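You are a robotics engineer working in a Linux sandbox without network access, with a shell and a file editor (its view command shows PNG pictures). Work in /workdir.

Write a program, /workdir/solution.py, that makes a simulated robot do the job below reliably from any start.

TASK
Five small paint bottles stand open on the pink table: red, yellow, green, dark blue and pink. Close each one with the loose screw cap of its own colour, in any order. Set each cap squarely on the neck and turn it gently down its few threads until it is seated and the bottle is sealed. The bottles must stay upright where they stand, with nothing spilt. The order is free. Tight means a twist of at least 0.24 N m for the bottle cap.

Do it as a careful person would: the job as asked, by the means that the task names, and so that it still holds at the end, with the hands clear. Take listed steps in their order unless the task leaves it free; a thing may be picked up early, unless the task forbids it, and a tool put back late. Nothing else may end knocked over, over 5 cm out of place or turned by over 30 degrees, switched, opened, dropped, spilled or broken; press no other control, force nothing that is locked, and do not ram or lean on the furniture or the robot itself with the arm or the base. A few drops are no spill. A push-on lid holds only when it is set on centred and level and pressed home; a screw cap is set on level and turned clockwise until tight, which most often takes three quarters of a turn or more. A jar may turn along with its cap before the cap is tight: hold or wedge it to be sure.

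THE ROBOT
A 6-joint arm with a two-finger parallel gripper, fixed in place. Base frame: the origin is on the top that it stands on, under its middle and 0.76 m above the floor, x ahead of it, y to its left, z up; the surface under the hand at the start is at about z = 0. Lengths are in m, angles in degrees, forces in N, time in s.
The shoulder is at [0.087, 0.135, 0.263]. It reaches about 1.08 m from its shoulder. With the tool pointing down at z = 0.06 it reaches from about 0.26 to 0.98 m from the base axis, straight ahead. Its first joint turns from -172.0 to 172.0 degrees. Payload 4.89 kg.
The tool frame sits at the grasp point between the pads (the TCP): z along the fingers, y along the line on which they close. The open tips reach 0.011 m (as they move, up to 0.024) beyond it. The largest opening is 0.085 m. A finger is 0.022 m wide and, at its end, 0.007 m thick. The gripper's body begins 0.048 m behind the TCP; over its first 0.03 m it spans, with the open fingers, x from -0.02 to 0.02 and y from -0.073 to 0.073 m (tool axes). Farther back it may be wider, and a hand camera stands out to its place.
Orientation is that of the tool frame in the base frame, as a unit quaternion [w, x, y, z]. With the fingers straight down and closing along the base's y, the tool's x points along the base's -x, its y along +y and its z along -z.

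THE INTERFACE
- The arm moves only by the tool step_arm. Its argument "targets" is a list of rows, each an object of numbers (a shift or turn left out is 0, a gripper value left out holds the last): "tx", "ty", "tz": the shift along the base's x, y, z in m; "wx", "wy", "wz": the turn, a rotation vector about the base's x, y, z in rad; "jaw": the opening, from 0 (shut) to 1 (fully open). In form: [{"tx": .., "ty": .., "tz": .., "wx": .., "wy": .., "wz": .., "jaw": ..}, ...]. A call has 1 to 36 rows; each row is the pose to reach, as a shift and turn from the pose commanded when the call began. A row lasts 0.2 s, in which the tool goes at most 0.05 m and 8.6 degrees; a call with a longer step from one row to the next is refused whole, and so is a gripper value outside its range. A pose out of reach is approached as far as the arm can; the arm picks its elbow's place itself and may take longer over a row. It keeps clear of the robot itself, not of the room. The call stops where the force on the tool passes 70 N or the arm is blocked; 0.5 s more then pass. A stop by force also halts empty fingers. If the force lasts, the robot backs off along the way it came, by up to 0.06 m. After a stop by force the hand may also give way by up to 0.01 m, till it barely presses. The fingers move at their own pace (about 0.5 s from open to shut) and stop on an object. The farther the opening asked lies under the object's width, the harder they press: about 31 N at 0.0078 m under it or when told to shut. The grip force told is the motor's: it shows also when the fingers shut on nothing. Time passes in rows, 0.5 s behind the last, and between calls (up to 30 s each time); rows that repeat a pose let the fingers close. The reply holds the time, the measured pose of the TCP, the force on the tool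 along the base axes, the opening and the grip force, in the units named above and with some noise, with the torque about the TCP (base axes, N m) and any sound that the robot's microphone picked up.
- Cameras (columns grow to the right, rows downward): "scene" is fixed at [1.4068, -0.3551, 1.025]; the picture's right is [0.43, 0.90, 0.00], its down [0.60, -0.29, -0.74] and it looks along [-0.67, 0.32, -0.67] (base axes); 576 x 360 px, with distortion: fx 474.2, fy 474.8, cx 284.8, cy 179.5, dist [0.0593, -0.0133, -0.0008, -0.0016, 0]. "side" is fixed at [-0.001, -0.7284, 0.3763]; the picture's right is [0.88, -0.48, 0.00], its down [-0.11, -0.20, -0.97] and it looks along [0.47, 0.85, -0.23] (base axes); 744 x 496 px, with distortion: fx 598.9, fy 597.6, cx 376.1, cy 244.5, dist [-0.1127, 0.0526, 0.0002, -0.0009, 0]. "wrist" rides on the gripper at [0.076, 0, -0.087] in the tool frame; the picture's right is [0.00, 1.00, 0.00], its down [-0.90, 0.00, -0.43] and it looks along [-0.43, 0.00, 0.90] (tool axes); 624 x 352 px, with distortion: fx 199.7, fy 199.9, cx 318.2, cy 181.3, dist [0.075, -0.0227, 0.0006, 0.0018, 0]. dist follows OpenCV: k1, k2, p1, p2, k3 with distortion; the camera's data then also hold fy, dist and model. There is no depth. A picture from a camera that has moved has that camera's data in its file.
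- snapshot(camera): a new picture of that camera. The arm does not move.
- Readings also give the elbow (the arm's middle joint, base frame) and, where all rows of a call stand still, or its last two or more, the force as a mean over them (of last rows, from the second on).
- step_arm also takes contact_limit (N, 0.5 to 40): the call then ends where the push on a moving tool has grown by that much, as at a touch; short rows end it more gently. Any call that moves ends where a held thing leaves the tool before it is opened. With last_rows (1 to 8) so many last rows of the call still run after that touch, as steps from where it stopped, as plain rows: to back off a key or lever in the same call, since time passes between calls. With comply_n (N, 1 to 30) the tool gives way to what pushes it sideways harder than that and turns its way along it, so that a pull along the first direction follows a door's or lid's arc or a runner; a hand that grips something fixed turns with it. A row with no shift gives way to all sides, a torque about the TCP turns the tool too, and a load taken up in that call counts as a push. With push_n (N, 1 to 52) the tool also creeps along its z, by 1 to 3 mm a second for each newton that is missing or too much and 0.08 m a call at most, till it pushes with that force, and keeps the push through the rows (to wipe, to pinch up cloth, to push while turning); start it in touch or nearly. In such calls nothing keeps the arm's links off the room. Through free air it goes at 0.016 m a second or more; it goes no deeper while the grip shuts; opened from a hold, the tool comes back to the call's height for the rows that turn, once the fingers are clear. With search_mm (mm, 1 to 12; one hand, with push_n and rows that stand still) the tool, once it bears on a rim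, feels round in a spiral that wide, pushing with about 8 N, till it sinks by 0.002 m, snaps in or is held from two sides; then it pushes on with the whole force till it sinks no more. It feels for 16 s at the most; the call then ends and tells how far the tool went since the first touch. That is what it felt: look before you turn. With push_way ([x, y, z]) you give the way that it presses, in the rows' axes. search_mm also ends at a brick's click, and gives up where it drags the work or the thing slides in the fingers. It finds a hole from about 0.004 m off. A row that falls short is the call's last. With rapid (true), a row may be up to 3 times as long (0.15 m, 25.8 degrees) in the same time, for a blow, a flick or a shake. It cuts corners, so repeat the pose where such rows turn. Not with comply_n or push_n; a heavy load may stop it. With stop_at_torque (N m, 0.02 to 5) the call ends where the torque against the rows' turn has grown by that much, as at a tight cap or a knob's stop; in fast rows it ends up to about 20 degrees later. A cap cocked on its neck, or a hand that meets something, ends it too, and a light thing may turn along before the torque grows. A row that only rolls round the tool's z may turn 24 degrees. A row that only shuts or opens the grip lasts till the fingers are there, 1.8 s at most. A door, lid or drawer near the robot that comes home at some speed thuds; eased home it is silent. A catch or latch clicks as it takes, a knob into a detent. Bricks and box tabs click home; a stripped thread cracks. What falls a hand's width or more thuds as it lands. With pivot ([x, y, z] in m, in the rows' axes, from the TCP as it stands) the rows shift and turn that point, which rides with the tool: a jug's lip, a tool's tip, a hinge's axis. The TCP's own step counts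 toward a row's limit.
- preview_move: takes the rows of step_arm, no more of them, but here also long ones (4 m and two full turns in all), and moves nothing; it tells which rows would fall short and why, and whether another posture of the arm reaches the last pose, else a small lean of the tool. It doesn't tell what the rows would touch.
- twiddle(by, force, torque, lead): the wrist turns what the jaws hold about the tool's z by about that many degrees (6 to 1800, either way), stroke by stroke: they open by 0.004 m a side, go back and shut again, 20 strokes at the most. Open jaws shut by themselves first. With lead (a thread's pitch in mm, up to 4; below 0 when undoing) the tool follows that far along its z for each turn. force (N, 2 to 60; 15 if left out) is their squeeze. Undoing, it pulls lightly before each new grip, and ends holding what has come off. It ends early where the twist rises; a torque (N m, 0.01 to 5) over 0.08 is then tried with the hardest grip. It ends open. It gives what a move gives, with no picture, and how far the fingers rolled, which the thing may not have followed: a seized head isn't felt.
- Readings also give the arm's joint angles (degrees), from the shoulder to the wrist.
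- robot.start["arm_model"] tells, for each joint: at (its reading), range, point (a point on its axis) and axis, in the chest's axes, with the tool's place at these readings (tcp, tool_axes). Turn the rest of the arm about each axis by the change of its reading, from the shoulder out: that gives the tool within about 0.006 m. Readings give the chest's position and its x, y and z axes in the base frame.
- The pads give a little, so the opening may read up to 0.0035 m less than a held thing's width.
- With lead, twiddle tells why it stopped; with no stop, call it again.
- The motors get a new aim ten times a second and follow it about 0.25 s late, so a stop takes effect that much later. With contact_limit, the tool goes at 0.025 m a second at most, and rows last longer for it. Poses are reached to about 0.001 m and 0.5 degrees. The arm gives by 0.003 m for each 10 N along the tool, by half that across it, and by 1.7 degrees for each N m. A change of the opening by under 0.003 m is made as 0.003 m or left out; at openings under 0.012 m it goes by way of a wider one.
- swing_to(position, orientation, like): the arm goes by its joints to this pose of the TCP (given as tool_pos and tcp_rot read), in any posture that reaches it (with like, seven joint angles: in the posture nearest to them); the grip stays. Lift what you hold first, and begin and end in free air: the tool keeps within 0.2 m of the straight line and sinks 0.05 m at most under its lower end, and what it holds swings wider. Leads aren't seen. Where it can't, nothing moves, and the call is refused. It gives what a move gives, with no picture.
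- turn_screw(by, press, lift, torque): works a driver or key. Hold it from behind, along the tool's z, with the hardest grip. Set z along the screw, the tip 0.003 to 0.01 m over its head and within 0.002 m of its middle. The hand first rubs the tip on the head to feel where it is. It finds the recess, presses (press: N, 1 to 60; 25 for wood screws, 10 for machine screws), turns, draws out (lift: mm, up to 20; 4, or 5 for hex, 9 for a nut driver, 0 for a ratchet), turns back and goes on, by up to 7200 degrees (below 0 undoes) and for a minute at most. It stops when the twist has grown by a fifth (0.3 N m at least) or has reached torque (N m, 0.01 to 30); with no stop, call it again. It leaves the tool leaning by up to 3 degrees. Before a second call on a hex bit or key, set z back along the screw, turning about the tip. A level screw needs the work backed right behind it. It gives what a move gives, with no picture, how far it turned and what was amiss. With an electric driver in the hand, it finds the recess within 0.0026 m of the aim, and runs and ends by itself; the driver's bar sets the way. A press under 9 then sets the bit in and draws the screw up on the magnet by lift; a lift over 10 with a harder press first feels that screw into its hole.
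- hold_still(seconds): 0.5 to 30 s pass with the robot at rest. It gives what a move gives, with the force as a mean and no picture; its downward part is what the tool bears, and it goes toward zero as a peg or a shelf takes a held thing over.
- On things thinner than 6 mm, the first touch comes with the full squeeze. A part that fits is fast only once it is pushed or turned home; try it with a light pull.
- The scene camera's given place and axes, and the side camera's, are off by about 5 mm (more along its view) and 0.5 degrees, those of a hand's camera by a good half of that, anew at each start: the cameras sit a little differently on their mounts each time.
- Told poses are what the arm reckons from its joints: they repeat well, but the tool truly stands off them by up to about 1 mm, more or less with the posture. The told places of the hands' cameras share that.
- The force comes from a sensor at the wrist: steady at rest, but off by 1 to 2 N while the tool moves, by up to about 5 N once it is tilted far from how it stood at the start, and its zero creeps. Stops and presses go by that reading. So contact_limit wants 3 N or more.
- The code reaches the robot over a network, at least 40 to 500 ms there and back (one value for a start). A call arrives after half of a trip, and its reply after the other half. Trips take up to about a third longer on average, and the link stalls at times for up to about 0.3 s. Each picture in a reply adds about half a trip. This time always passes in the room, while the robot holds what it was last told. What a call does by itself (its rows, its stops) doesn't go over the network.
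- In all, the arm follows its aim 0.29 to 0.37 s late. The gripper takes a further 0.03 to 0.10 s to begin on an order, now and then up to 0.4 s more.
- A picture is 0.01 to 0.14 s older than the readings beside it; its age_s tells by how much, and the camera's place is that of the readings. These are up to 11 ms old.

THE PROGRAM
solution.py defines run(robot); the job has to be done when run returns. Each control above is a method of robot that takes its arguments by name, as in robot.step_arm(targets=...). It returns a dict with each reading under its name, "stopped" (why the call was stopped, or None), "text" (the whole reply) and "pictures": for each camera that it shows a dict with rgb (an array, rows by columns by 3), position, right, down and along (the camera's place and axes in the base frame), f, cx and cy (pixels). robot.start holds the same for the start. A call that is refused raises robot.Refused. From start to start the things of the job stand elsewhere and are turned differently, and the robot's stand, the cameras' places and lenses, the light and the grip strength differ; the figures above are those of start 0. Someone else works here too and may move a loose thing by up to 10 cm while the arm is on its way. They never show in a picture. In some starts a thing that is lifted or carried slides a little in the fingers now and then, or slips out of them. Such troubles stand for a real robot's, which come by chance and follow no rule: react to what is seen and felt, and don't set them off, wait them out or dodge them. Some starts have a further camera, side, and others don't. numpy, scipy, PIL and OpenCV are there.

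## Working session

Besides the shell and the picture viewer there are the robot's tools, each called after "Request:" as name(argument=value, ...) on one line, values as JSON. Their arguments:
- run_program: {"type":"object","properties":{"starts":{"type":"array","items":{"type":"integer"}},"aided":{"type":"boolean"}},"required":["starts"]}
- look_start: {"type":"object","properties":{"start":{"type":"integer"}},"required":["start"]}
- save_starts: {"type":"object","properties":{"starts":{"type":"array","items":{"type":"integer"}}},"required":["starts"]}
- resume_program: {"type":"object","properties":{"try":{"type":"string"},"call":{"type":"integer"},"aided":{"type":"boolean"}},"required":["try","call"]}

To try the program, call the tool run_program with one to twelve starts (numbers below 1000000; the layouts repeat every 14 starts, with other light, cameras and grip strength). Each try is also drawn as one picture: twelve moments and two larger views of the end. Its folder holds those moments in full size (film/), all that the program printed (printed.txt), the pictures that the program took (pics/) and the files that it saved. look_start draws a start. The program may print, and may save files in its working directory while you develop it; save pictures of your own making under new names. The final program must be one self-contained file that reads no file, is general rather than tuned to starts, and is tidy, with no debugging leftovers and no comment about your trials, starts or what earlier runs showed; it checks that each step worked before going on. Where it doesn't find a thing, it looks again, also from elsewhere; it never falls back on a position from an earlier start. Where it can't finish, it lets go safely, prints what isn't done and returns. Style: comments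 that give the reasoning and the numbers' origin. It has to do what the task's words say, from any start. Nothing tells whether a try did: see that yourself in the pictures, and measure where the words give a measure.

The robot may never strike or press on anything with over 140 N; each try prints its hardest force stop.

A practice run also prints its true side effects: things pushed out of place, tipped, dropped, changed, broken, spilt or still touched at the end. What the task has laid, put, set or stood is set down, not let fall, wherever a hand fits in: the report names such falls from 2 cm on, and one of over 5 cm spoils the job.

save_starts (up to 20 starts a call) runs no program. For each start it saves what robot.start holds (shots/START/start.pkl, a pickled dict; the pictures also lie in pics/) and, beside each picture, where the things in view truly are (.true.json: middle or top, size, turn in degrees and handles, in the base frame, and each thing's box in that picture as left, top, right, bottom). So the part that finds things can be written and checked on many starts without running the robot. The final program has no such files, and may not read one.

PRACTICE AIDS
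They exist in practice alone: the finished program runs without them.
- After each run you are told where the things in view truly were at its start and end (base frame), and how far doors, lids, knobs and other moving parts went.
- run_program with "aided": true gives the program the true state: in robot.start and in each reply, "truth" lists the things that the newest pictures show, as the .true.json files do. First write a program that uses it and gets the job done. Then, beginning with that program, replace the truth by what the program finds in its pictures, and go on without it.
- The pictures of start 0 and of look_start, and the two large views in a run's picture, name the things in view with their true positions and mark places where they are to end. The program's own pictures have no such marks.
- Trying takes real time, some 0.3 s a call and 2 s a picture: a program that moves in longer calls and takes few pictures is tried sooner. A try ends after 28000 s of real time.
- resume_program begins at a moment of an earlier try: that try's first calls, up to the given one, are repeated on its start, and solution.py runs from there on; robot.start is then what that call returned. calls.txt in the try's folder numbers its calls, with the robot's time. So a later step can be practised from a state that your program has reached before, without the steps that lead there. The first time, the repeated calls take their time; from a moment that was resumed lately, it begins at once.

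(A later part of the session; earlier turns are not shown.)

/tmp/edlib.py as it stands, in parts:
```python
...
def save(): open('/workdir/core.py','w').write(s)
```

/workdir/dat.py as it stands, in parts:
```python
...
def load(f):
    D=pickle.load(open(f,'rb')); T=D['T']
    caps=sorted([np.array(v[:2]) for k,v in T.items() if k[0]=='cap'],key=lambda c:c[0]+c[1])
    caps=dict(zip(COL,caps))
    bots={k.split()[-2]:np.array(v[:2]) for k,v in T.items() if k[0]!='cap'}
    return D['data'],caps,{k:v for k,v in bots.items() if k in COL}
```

View /tmp/ends037_0.png

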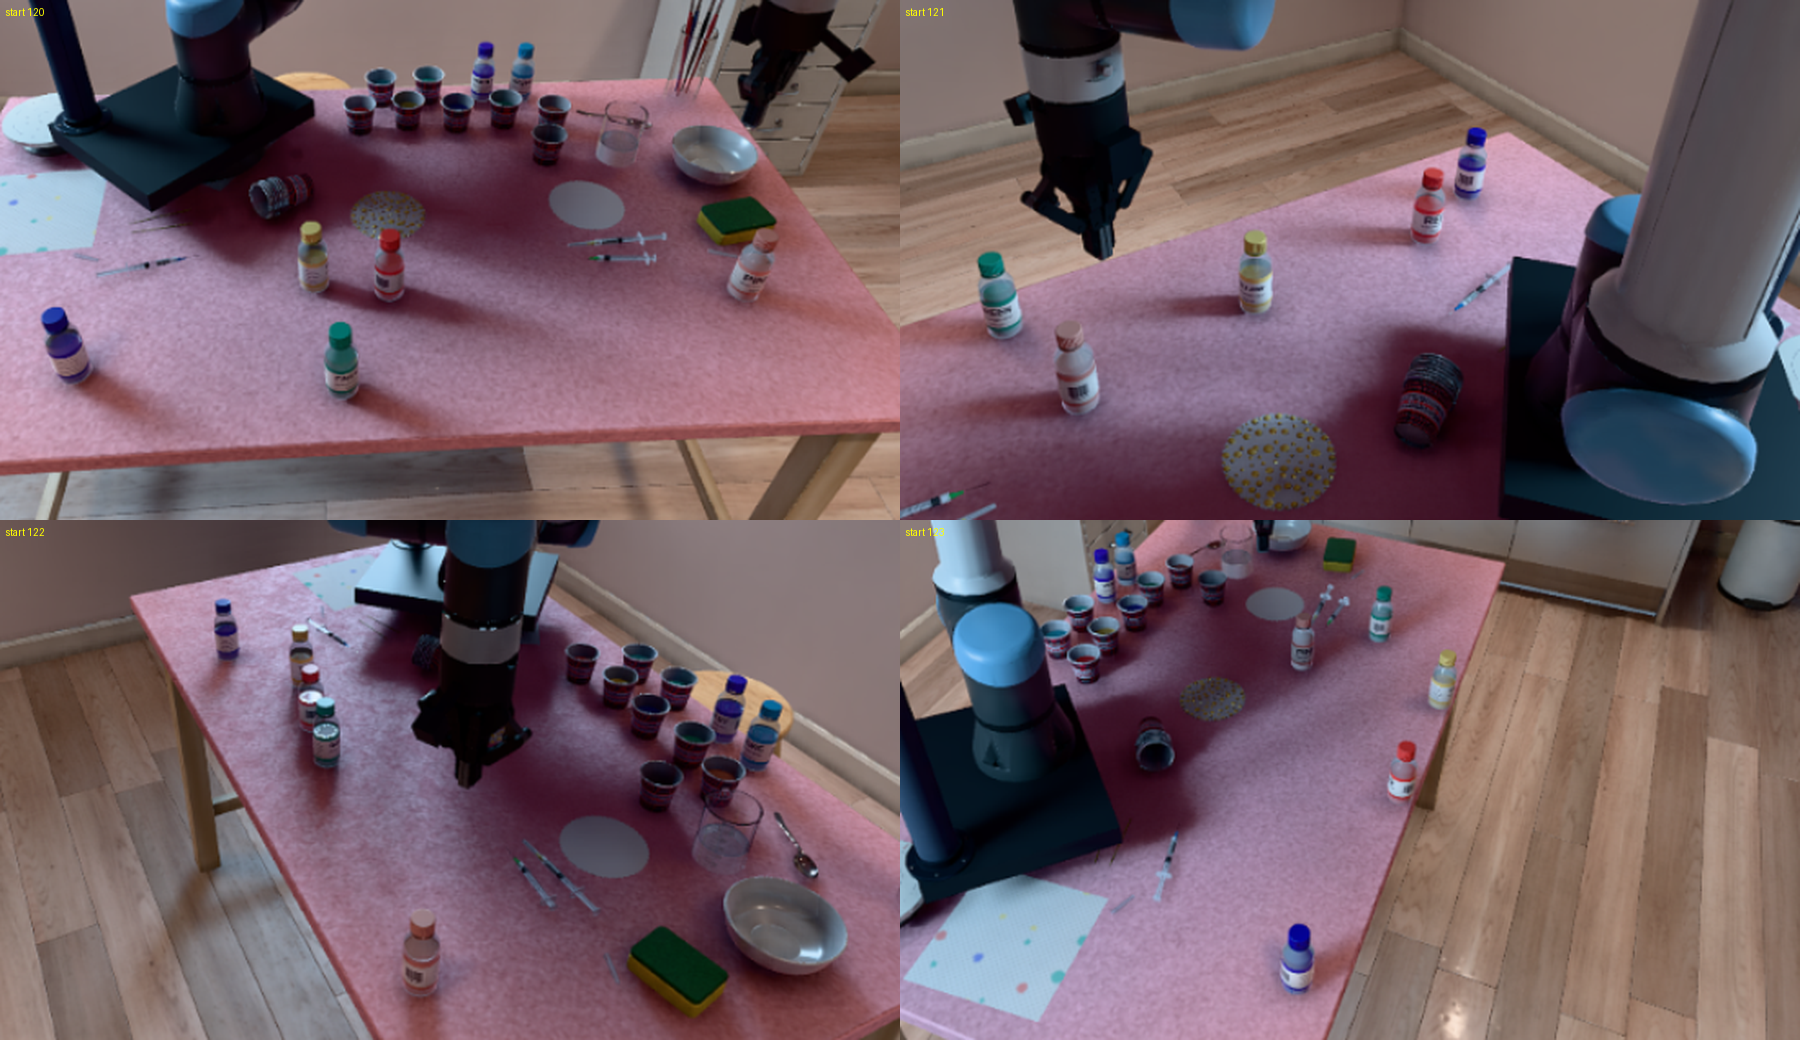

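View /tmp/ends037_1.png

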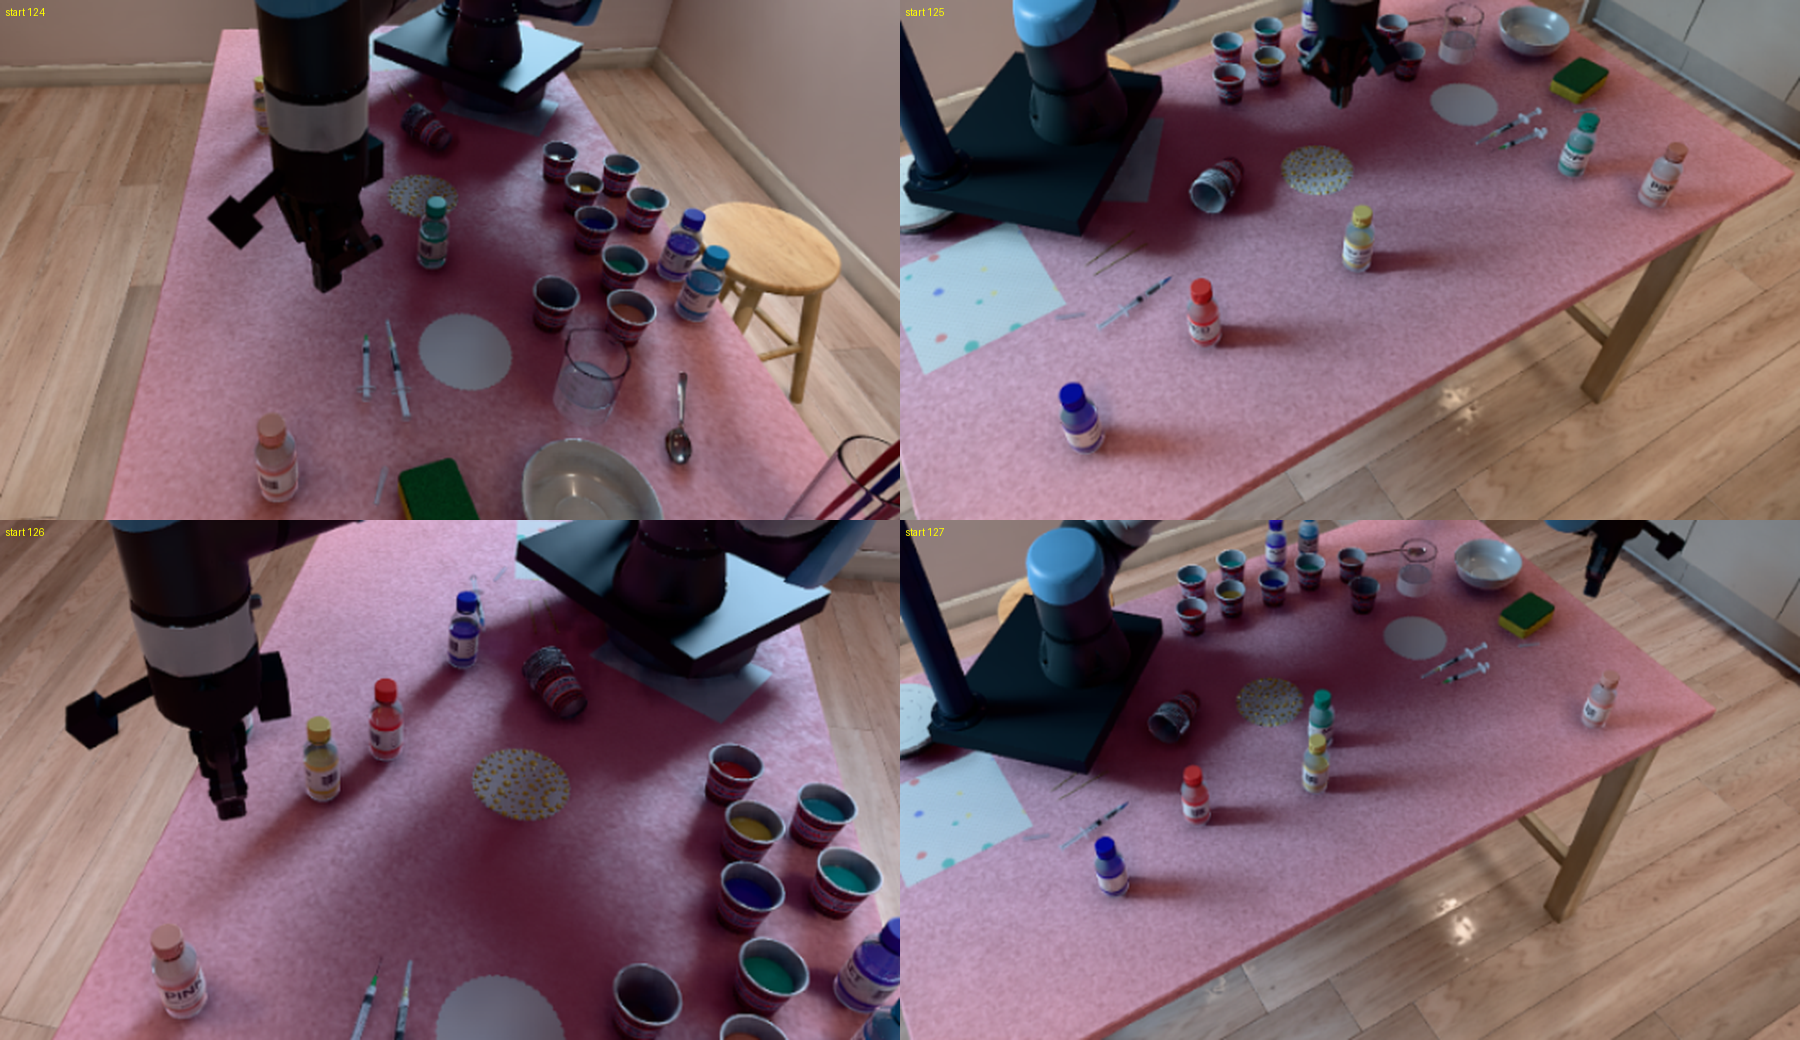

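View /tmp/ends037_2.png

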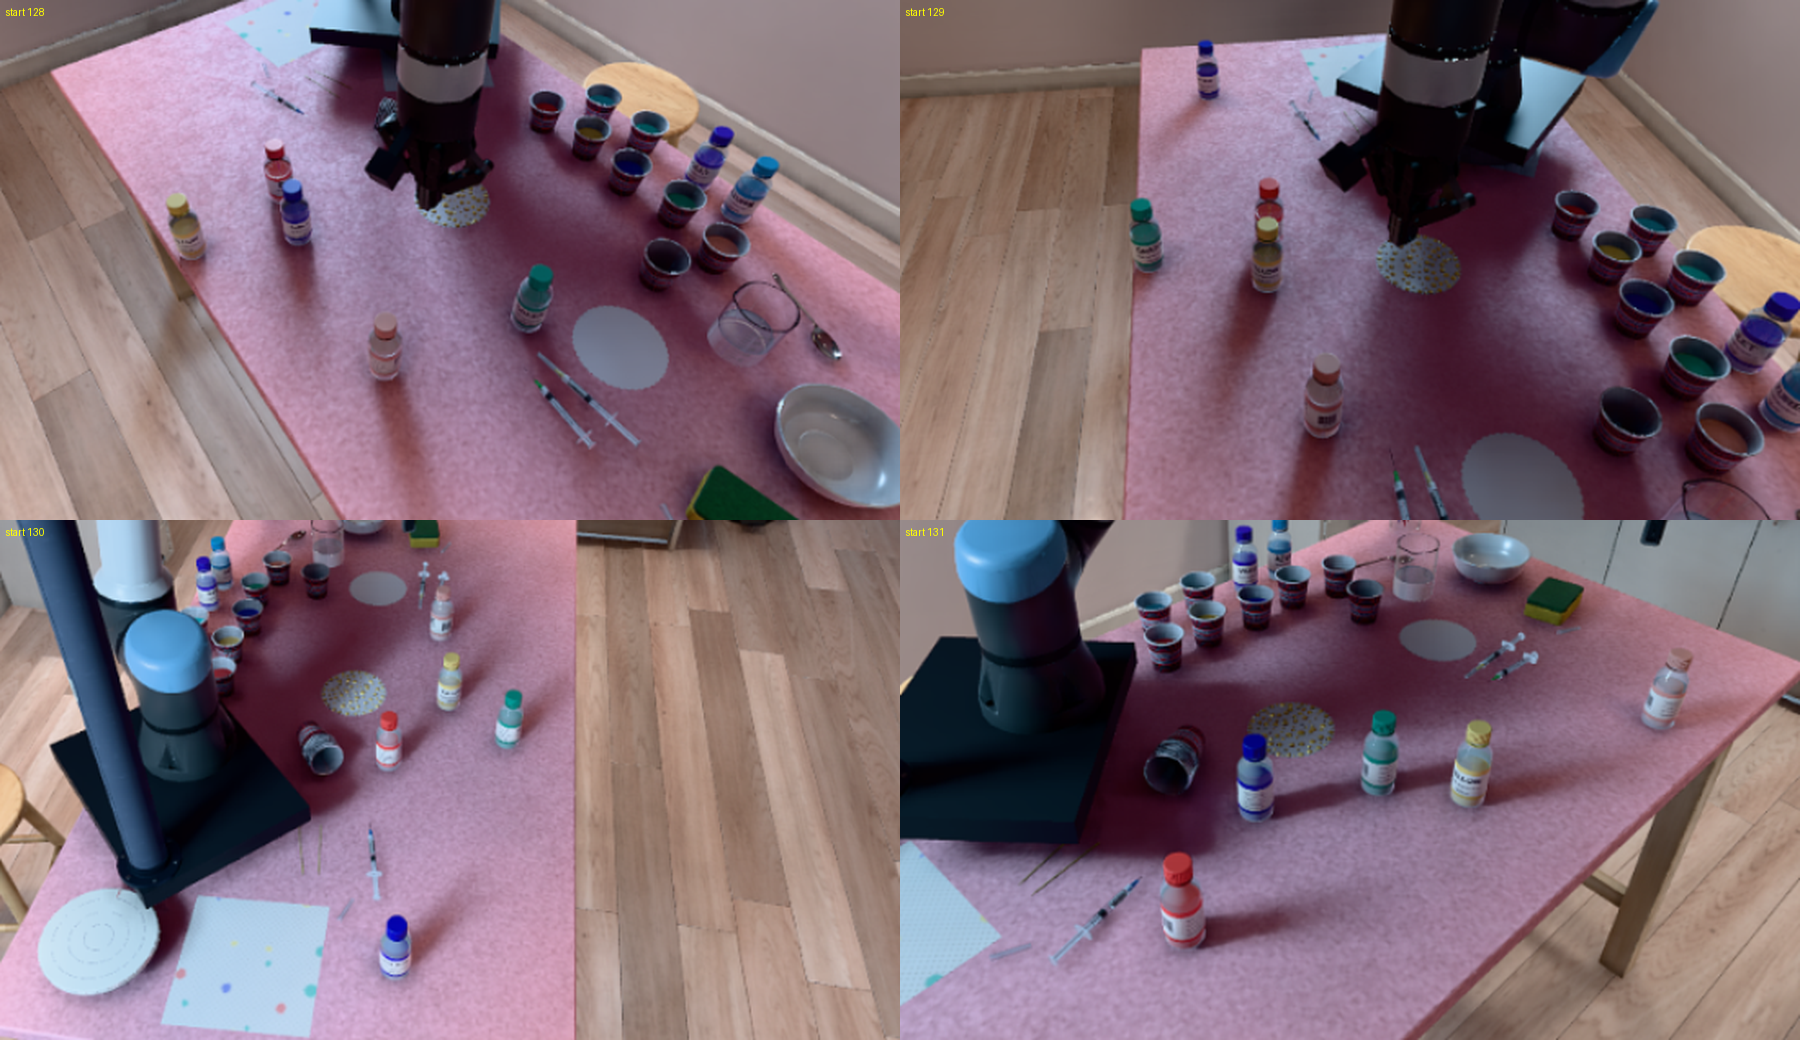

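```bash
cd /workdir && python3 - <<'E'
from PIL import Image, ImageDraw
import glob, json, numpy as np
ends={124:{'dark blue':(.285,-.371),'red':(.512,-.12),'yellow':(.438,-.247),'green':(.523,.215),'pink':(.915,.296)},
      126:{'dark blue':(.318,-.127),'red':(.516,-.03),'yellow':(.619,-.015),'green':(.665,-.165),'pink':(.872,.153)}}
S=300
sheet=Image.new('RGB',(5*S,2*S))
for r,(s,bs) in enumerate(ends.items()):
    js=sorted(glob.glob(f'runs/037_start{s}/pics/*_wrist.json'),key=lambda f:int(f.split('/')[-1].split('_')[0]))
    for c,(name,xy) in enumerate(bs.items()):
        near=[f for f in js if np.hypot(*(np.array(json.load(open(f))['position'][:2])-xy))<0.012]
        f=near[-1]; d=json.load(open(f))
        q=np.array([d['right'],d['down'],d['along']])@(np.array([*xy,0.114])-d['position'])
        u,v=d['cx']+d['f']*q[0]/q[2], d['cy']+d['fy']*q[1]/q[2]
        im=Image.open(f[:-5]+'.png').convert('RGB').crop((int(u-55),int(v-55),int(u+55),int(v+55))).resize((S,S),Image.LANCZOS)
        ImageDraw.Draw(im).text((4,4),f'{s} {name} bottle, {f.split("/")[-1][:-5]}',fill=(255,255,0))
        sheet.paste(im,(c*S,r*S))
sheet.save('/tmp/hidden037.png')
E
cmp solution.py runs/037_start131/solution.py && echo "solution.py is the file that was run"
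```

```text
solution.py is the file that was run
```

View /tmp/hidden037.png

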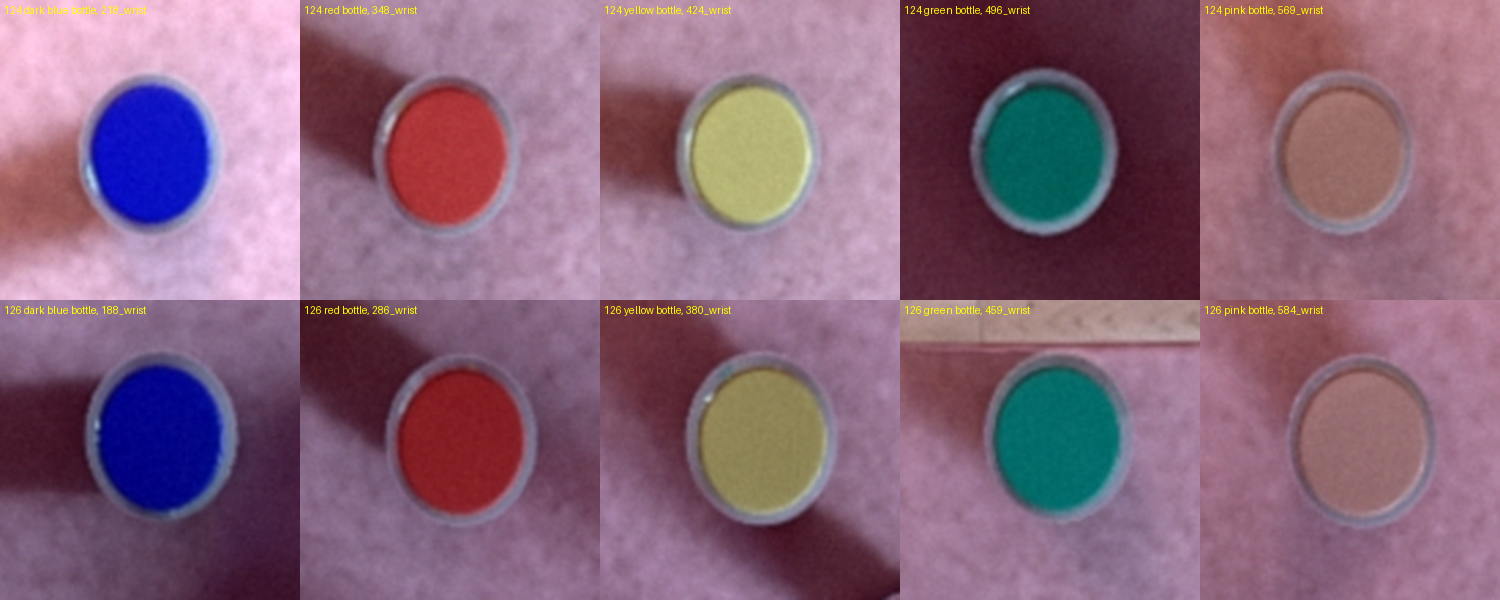

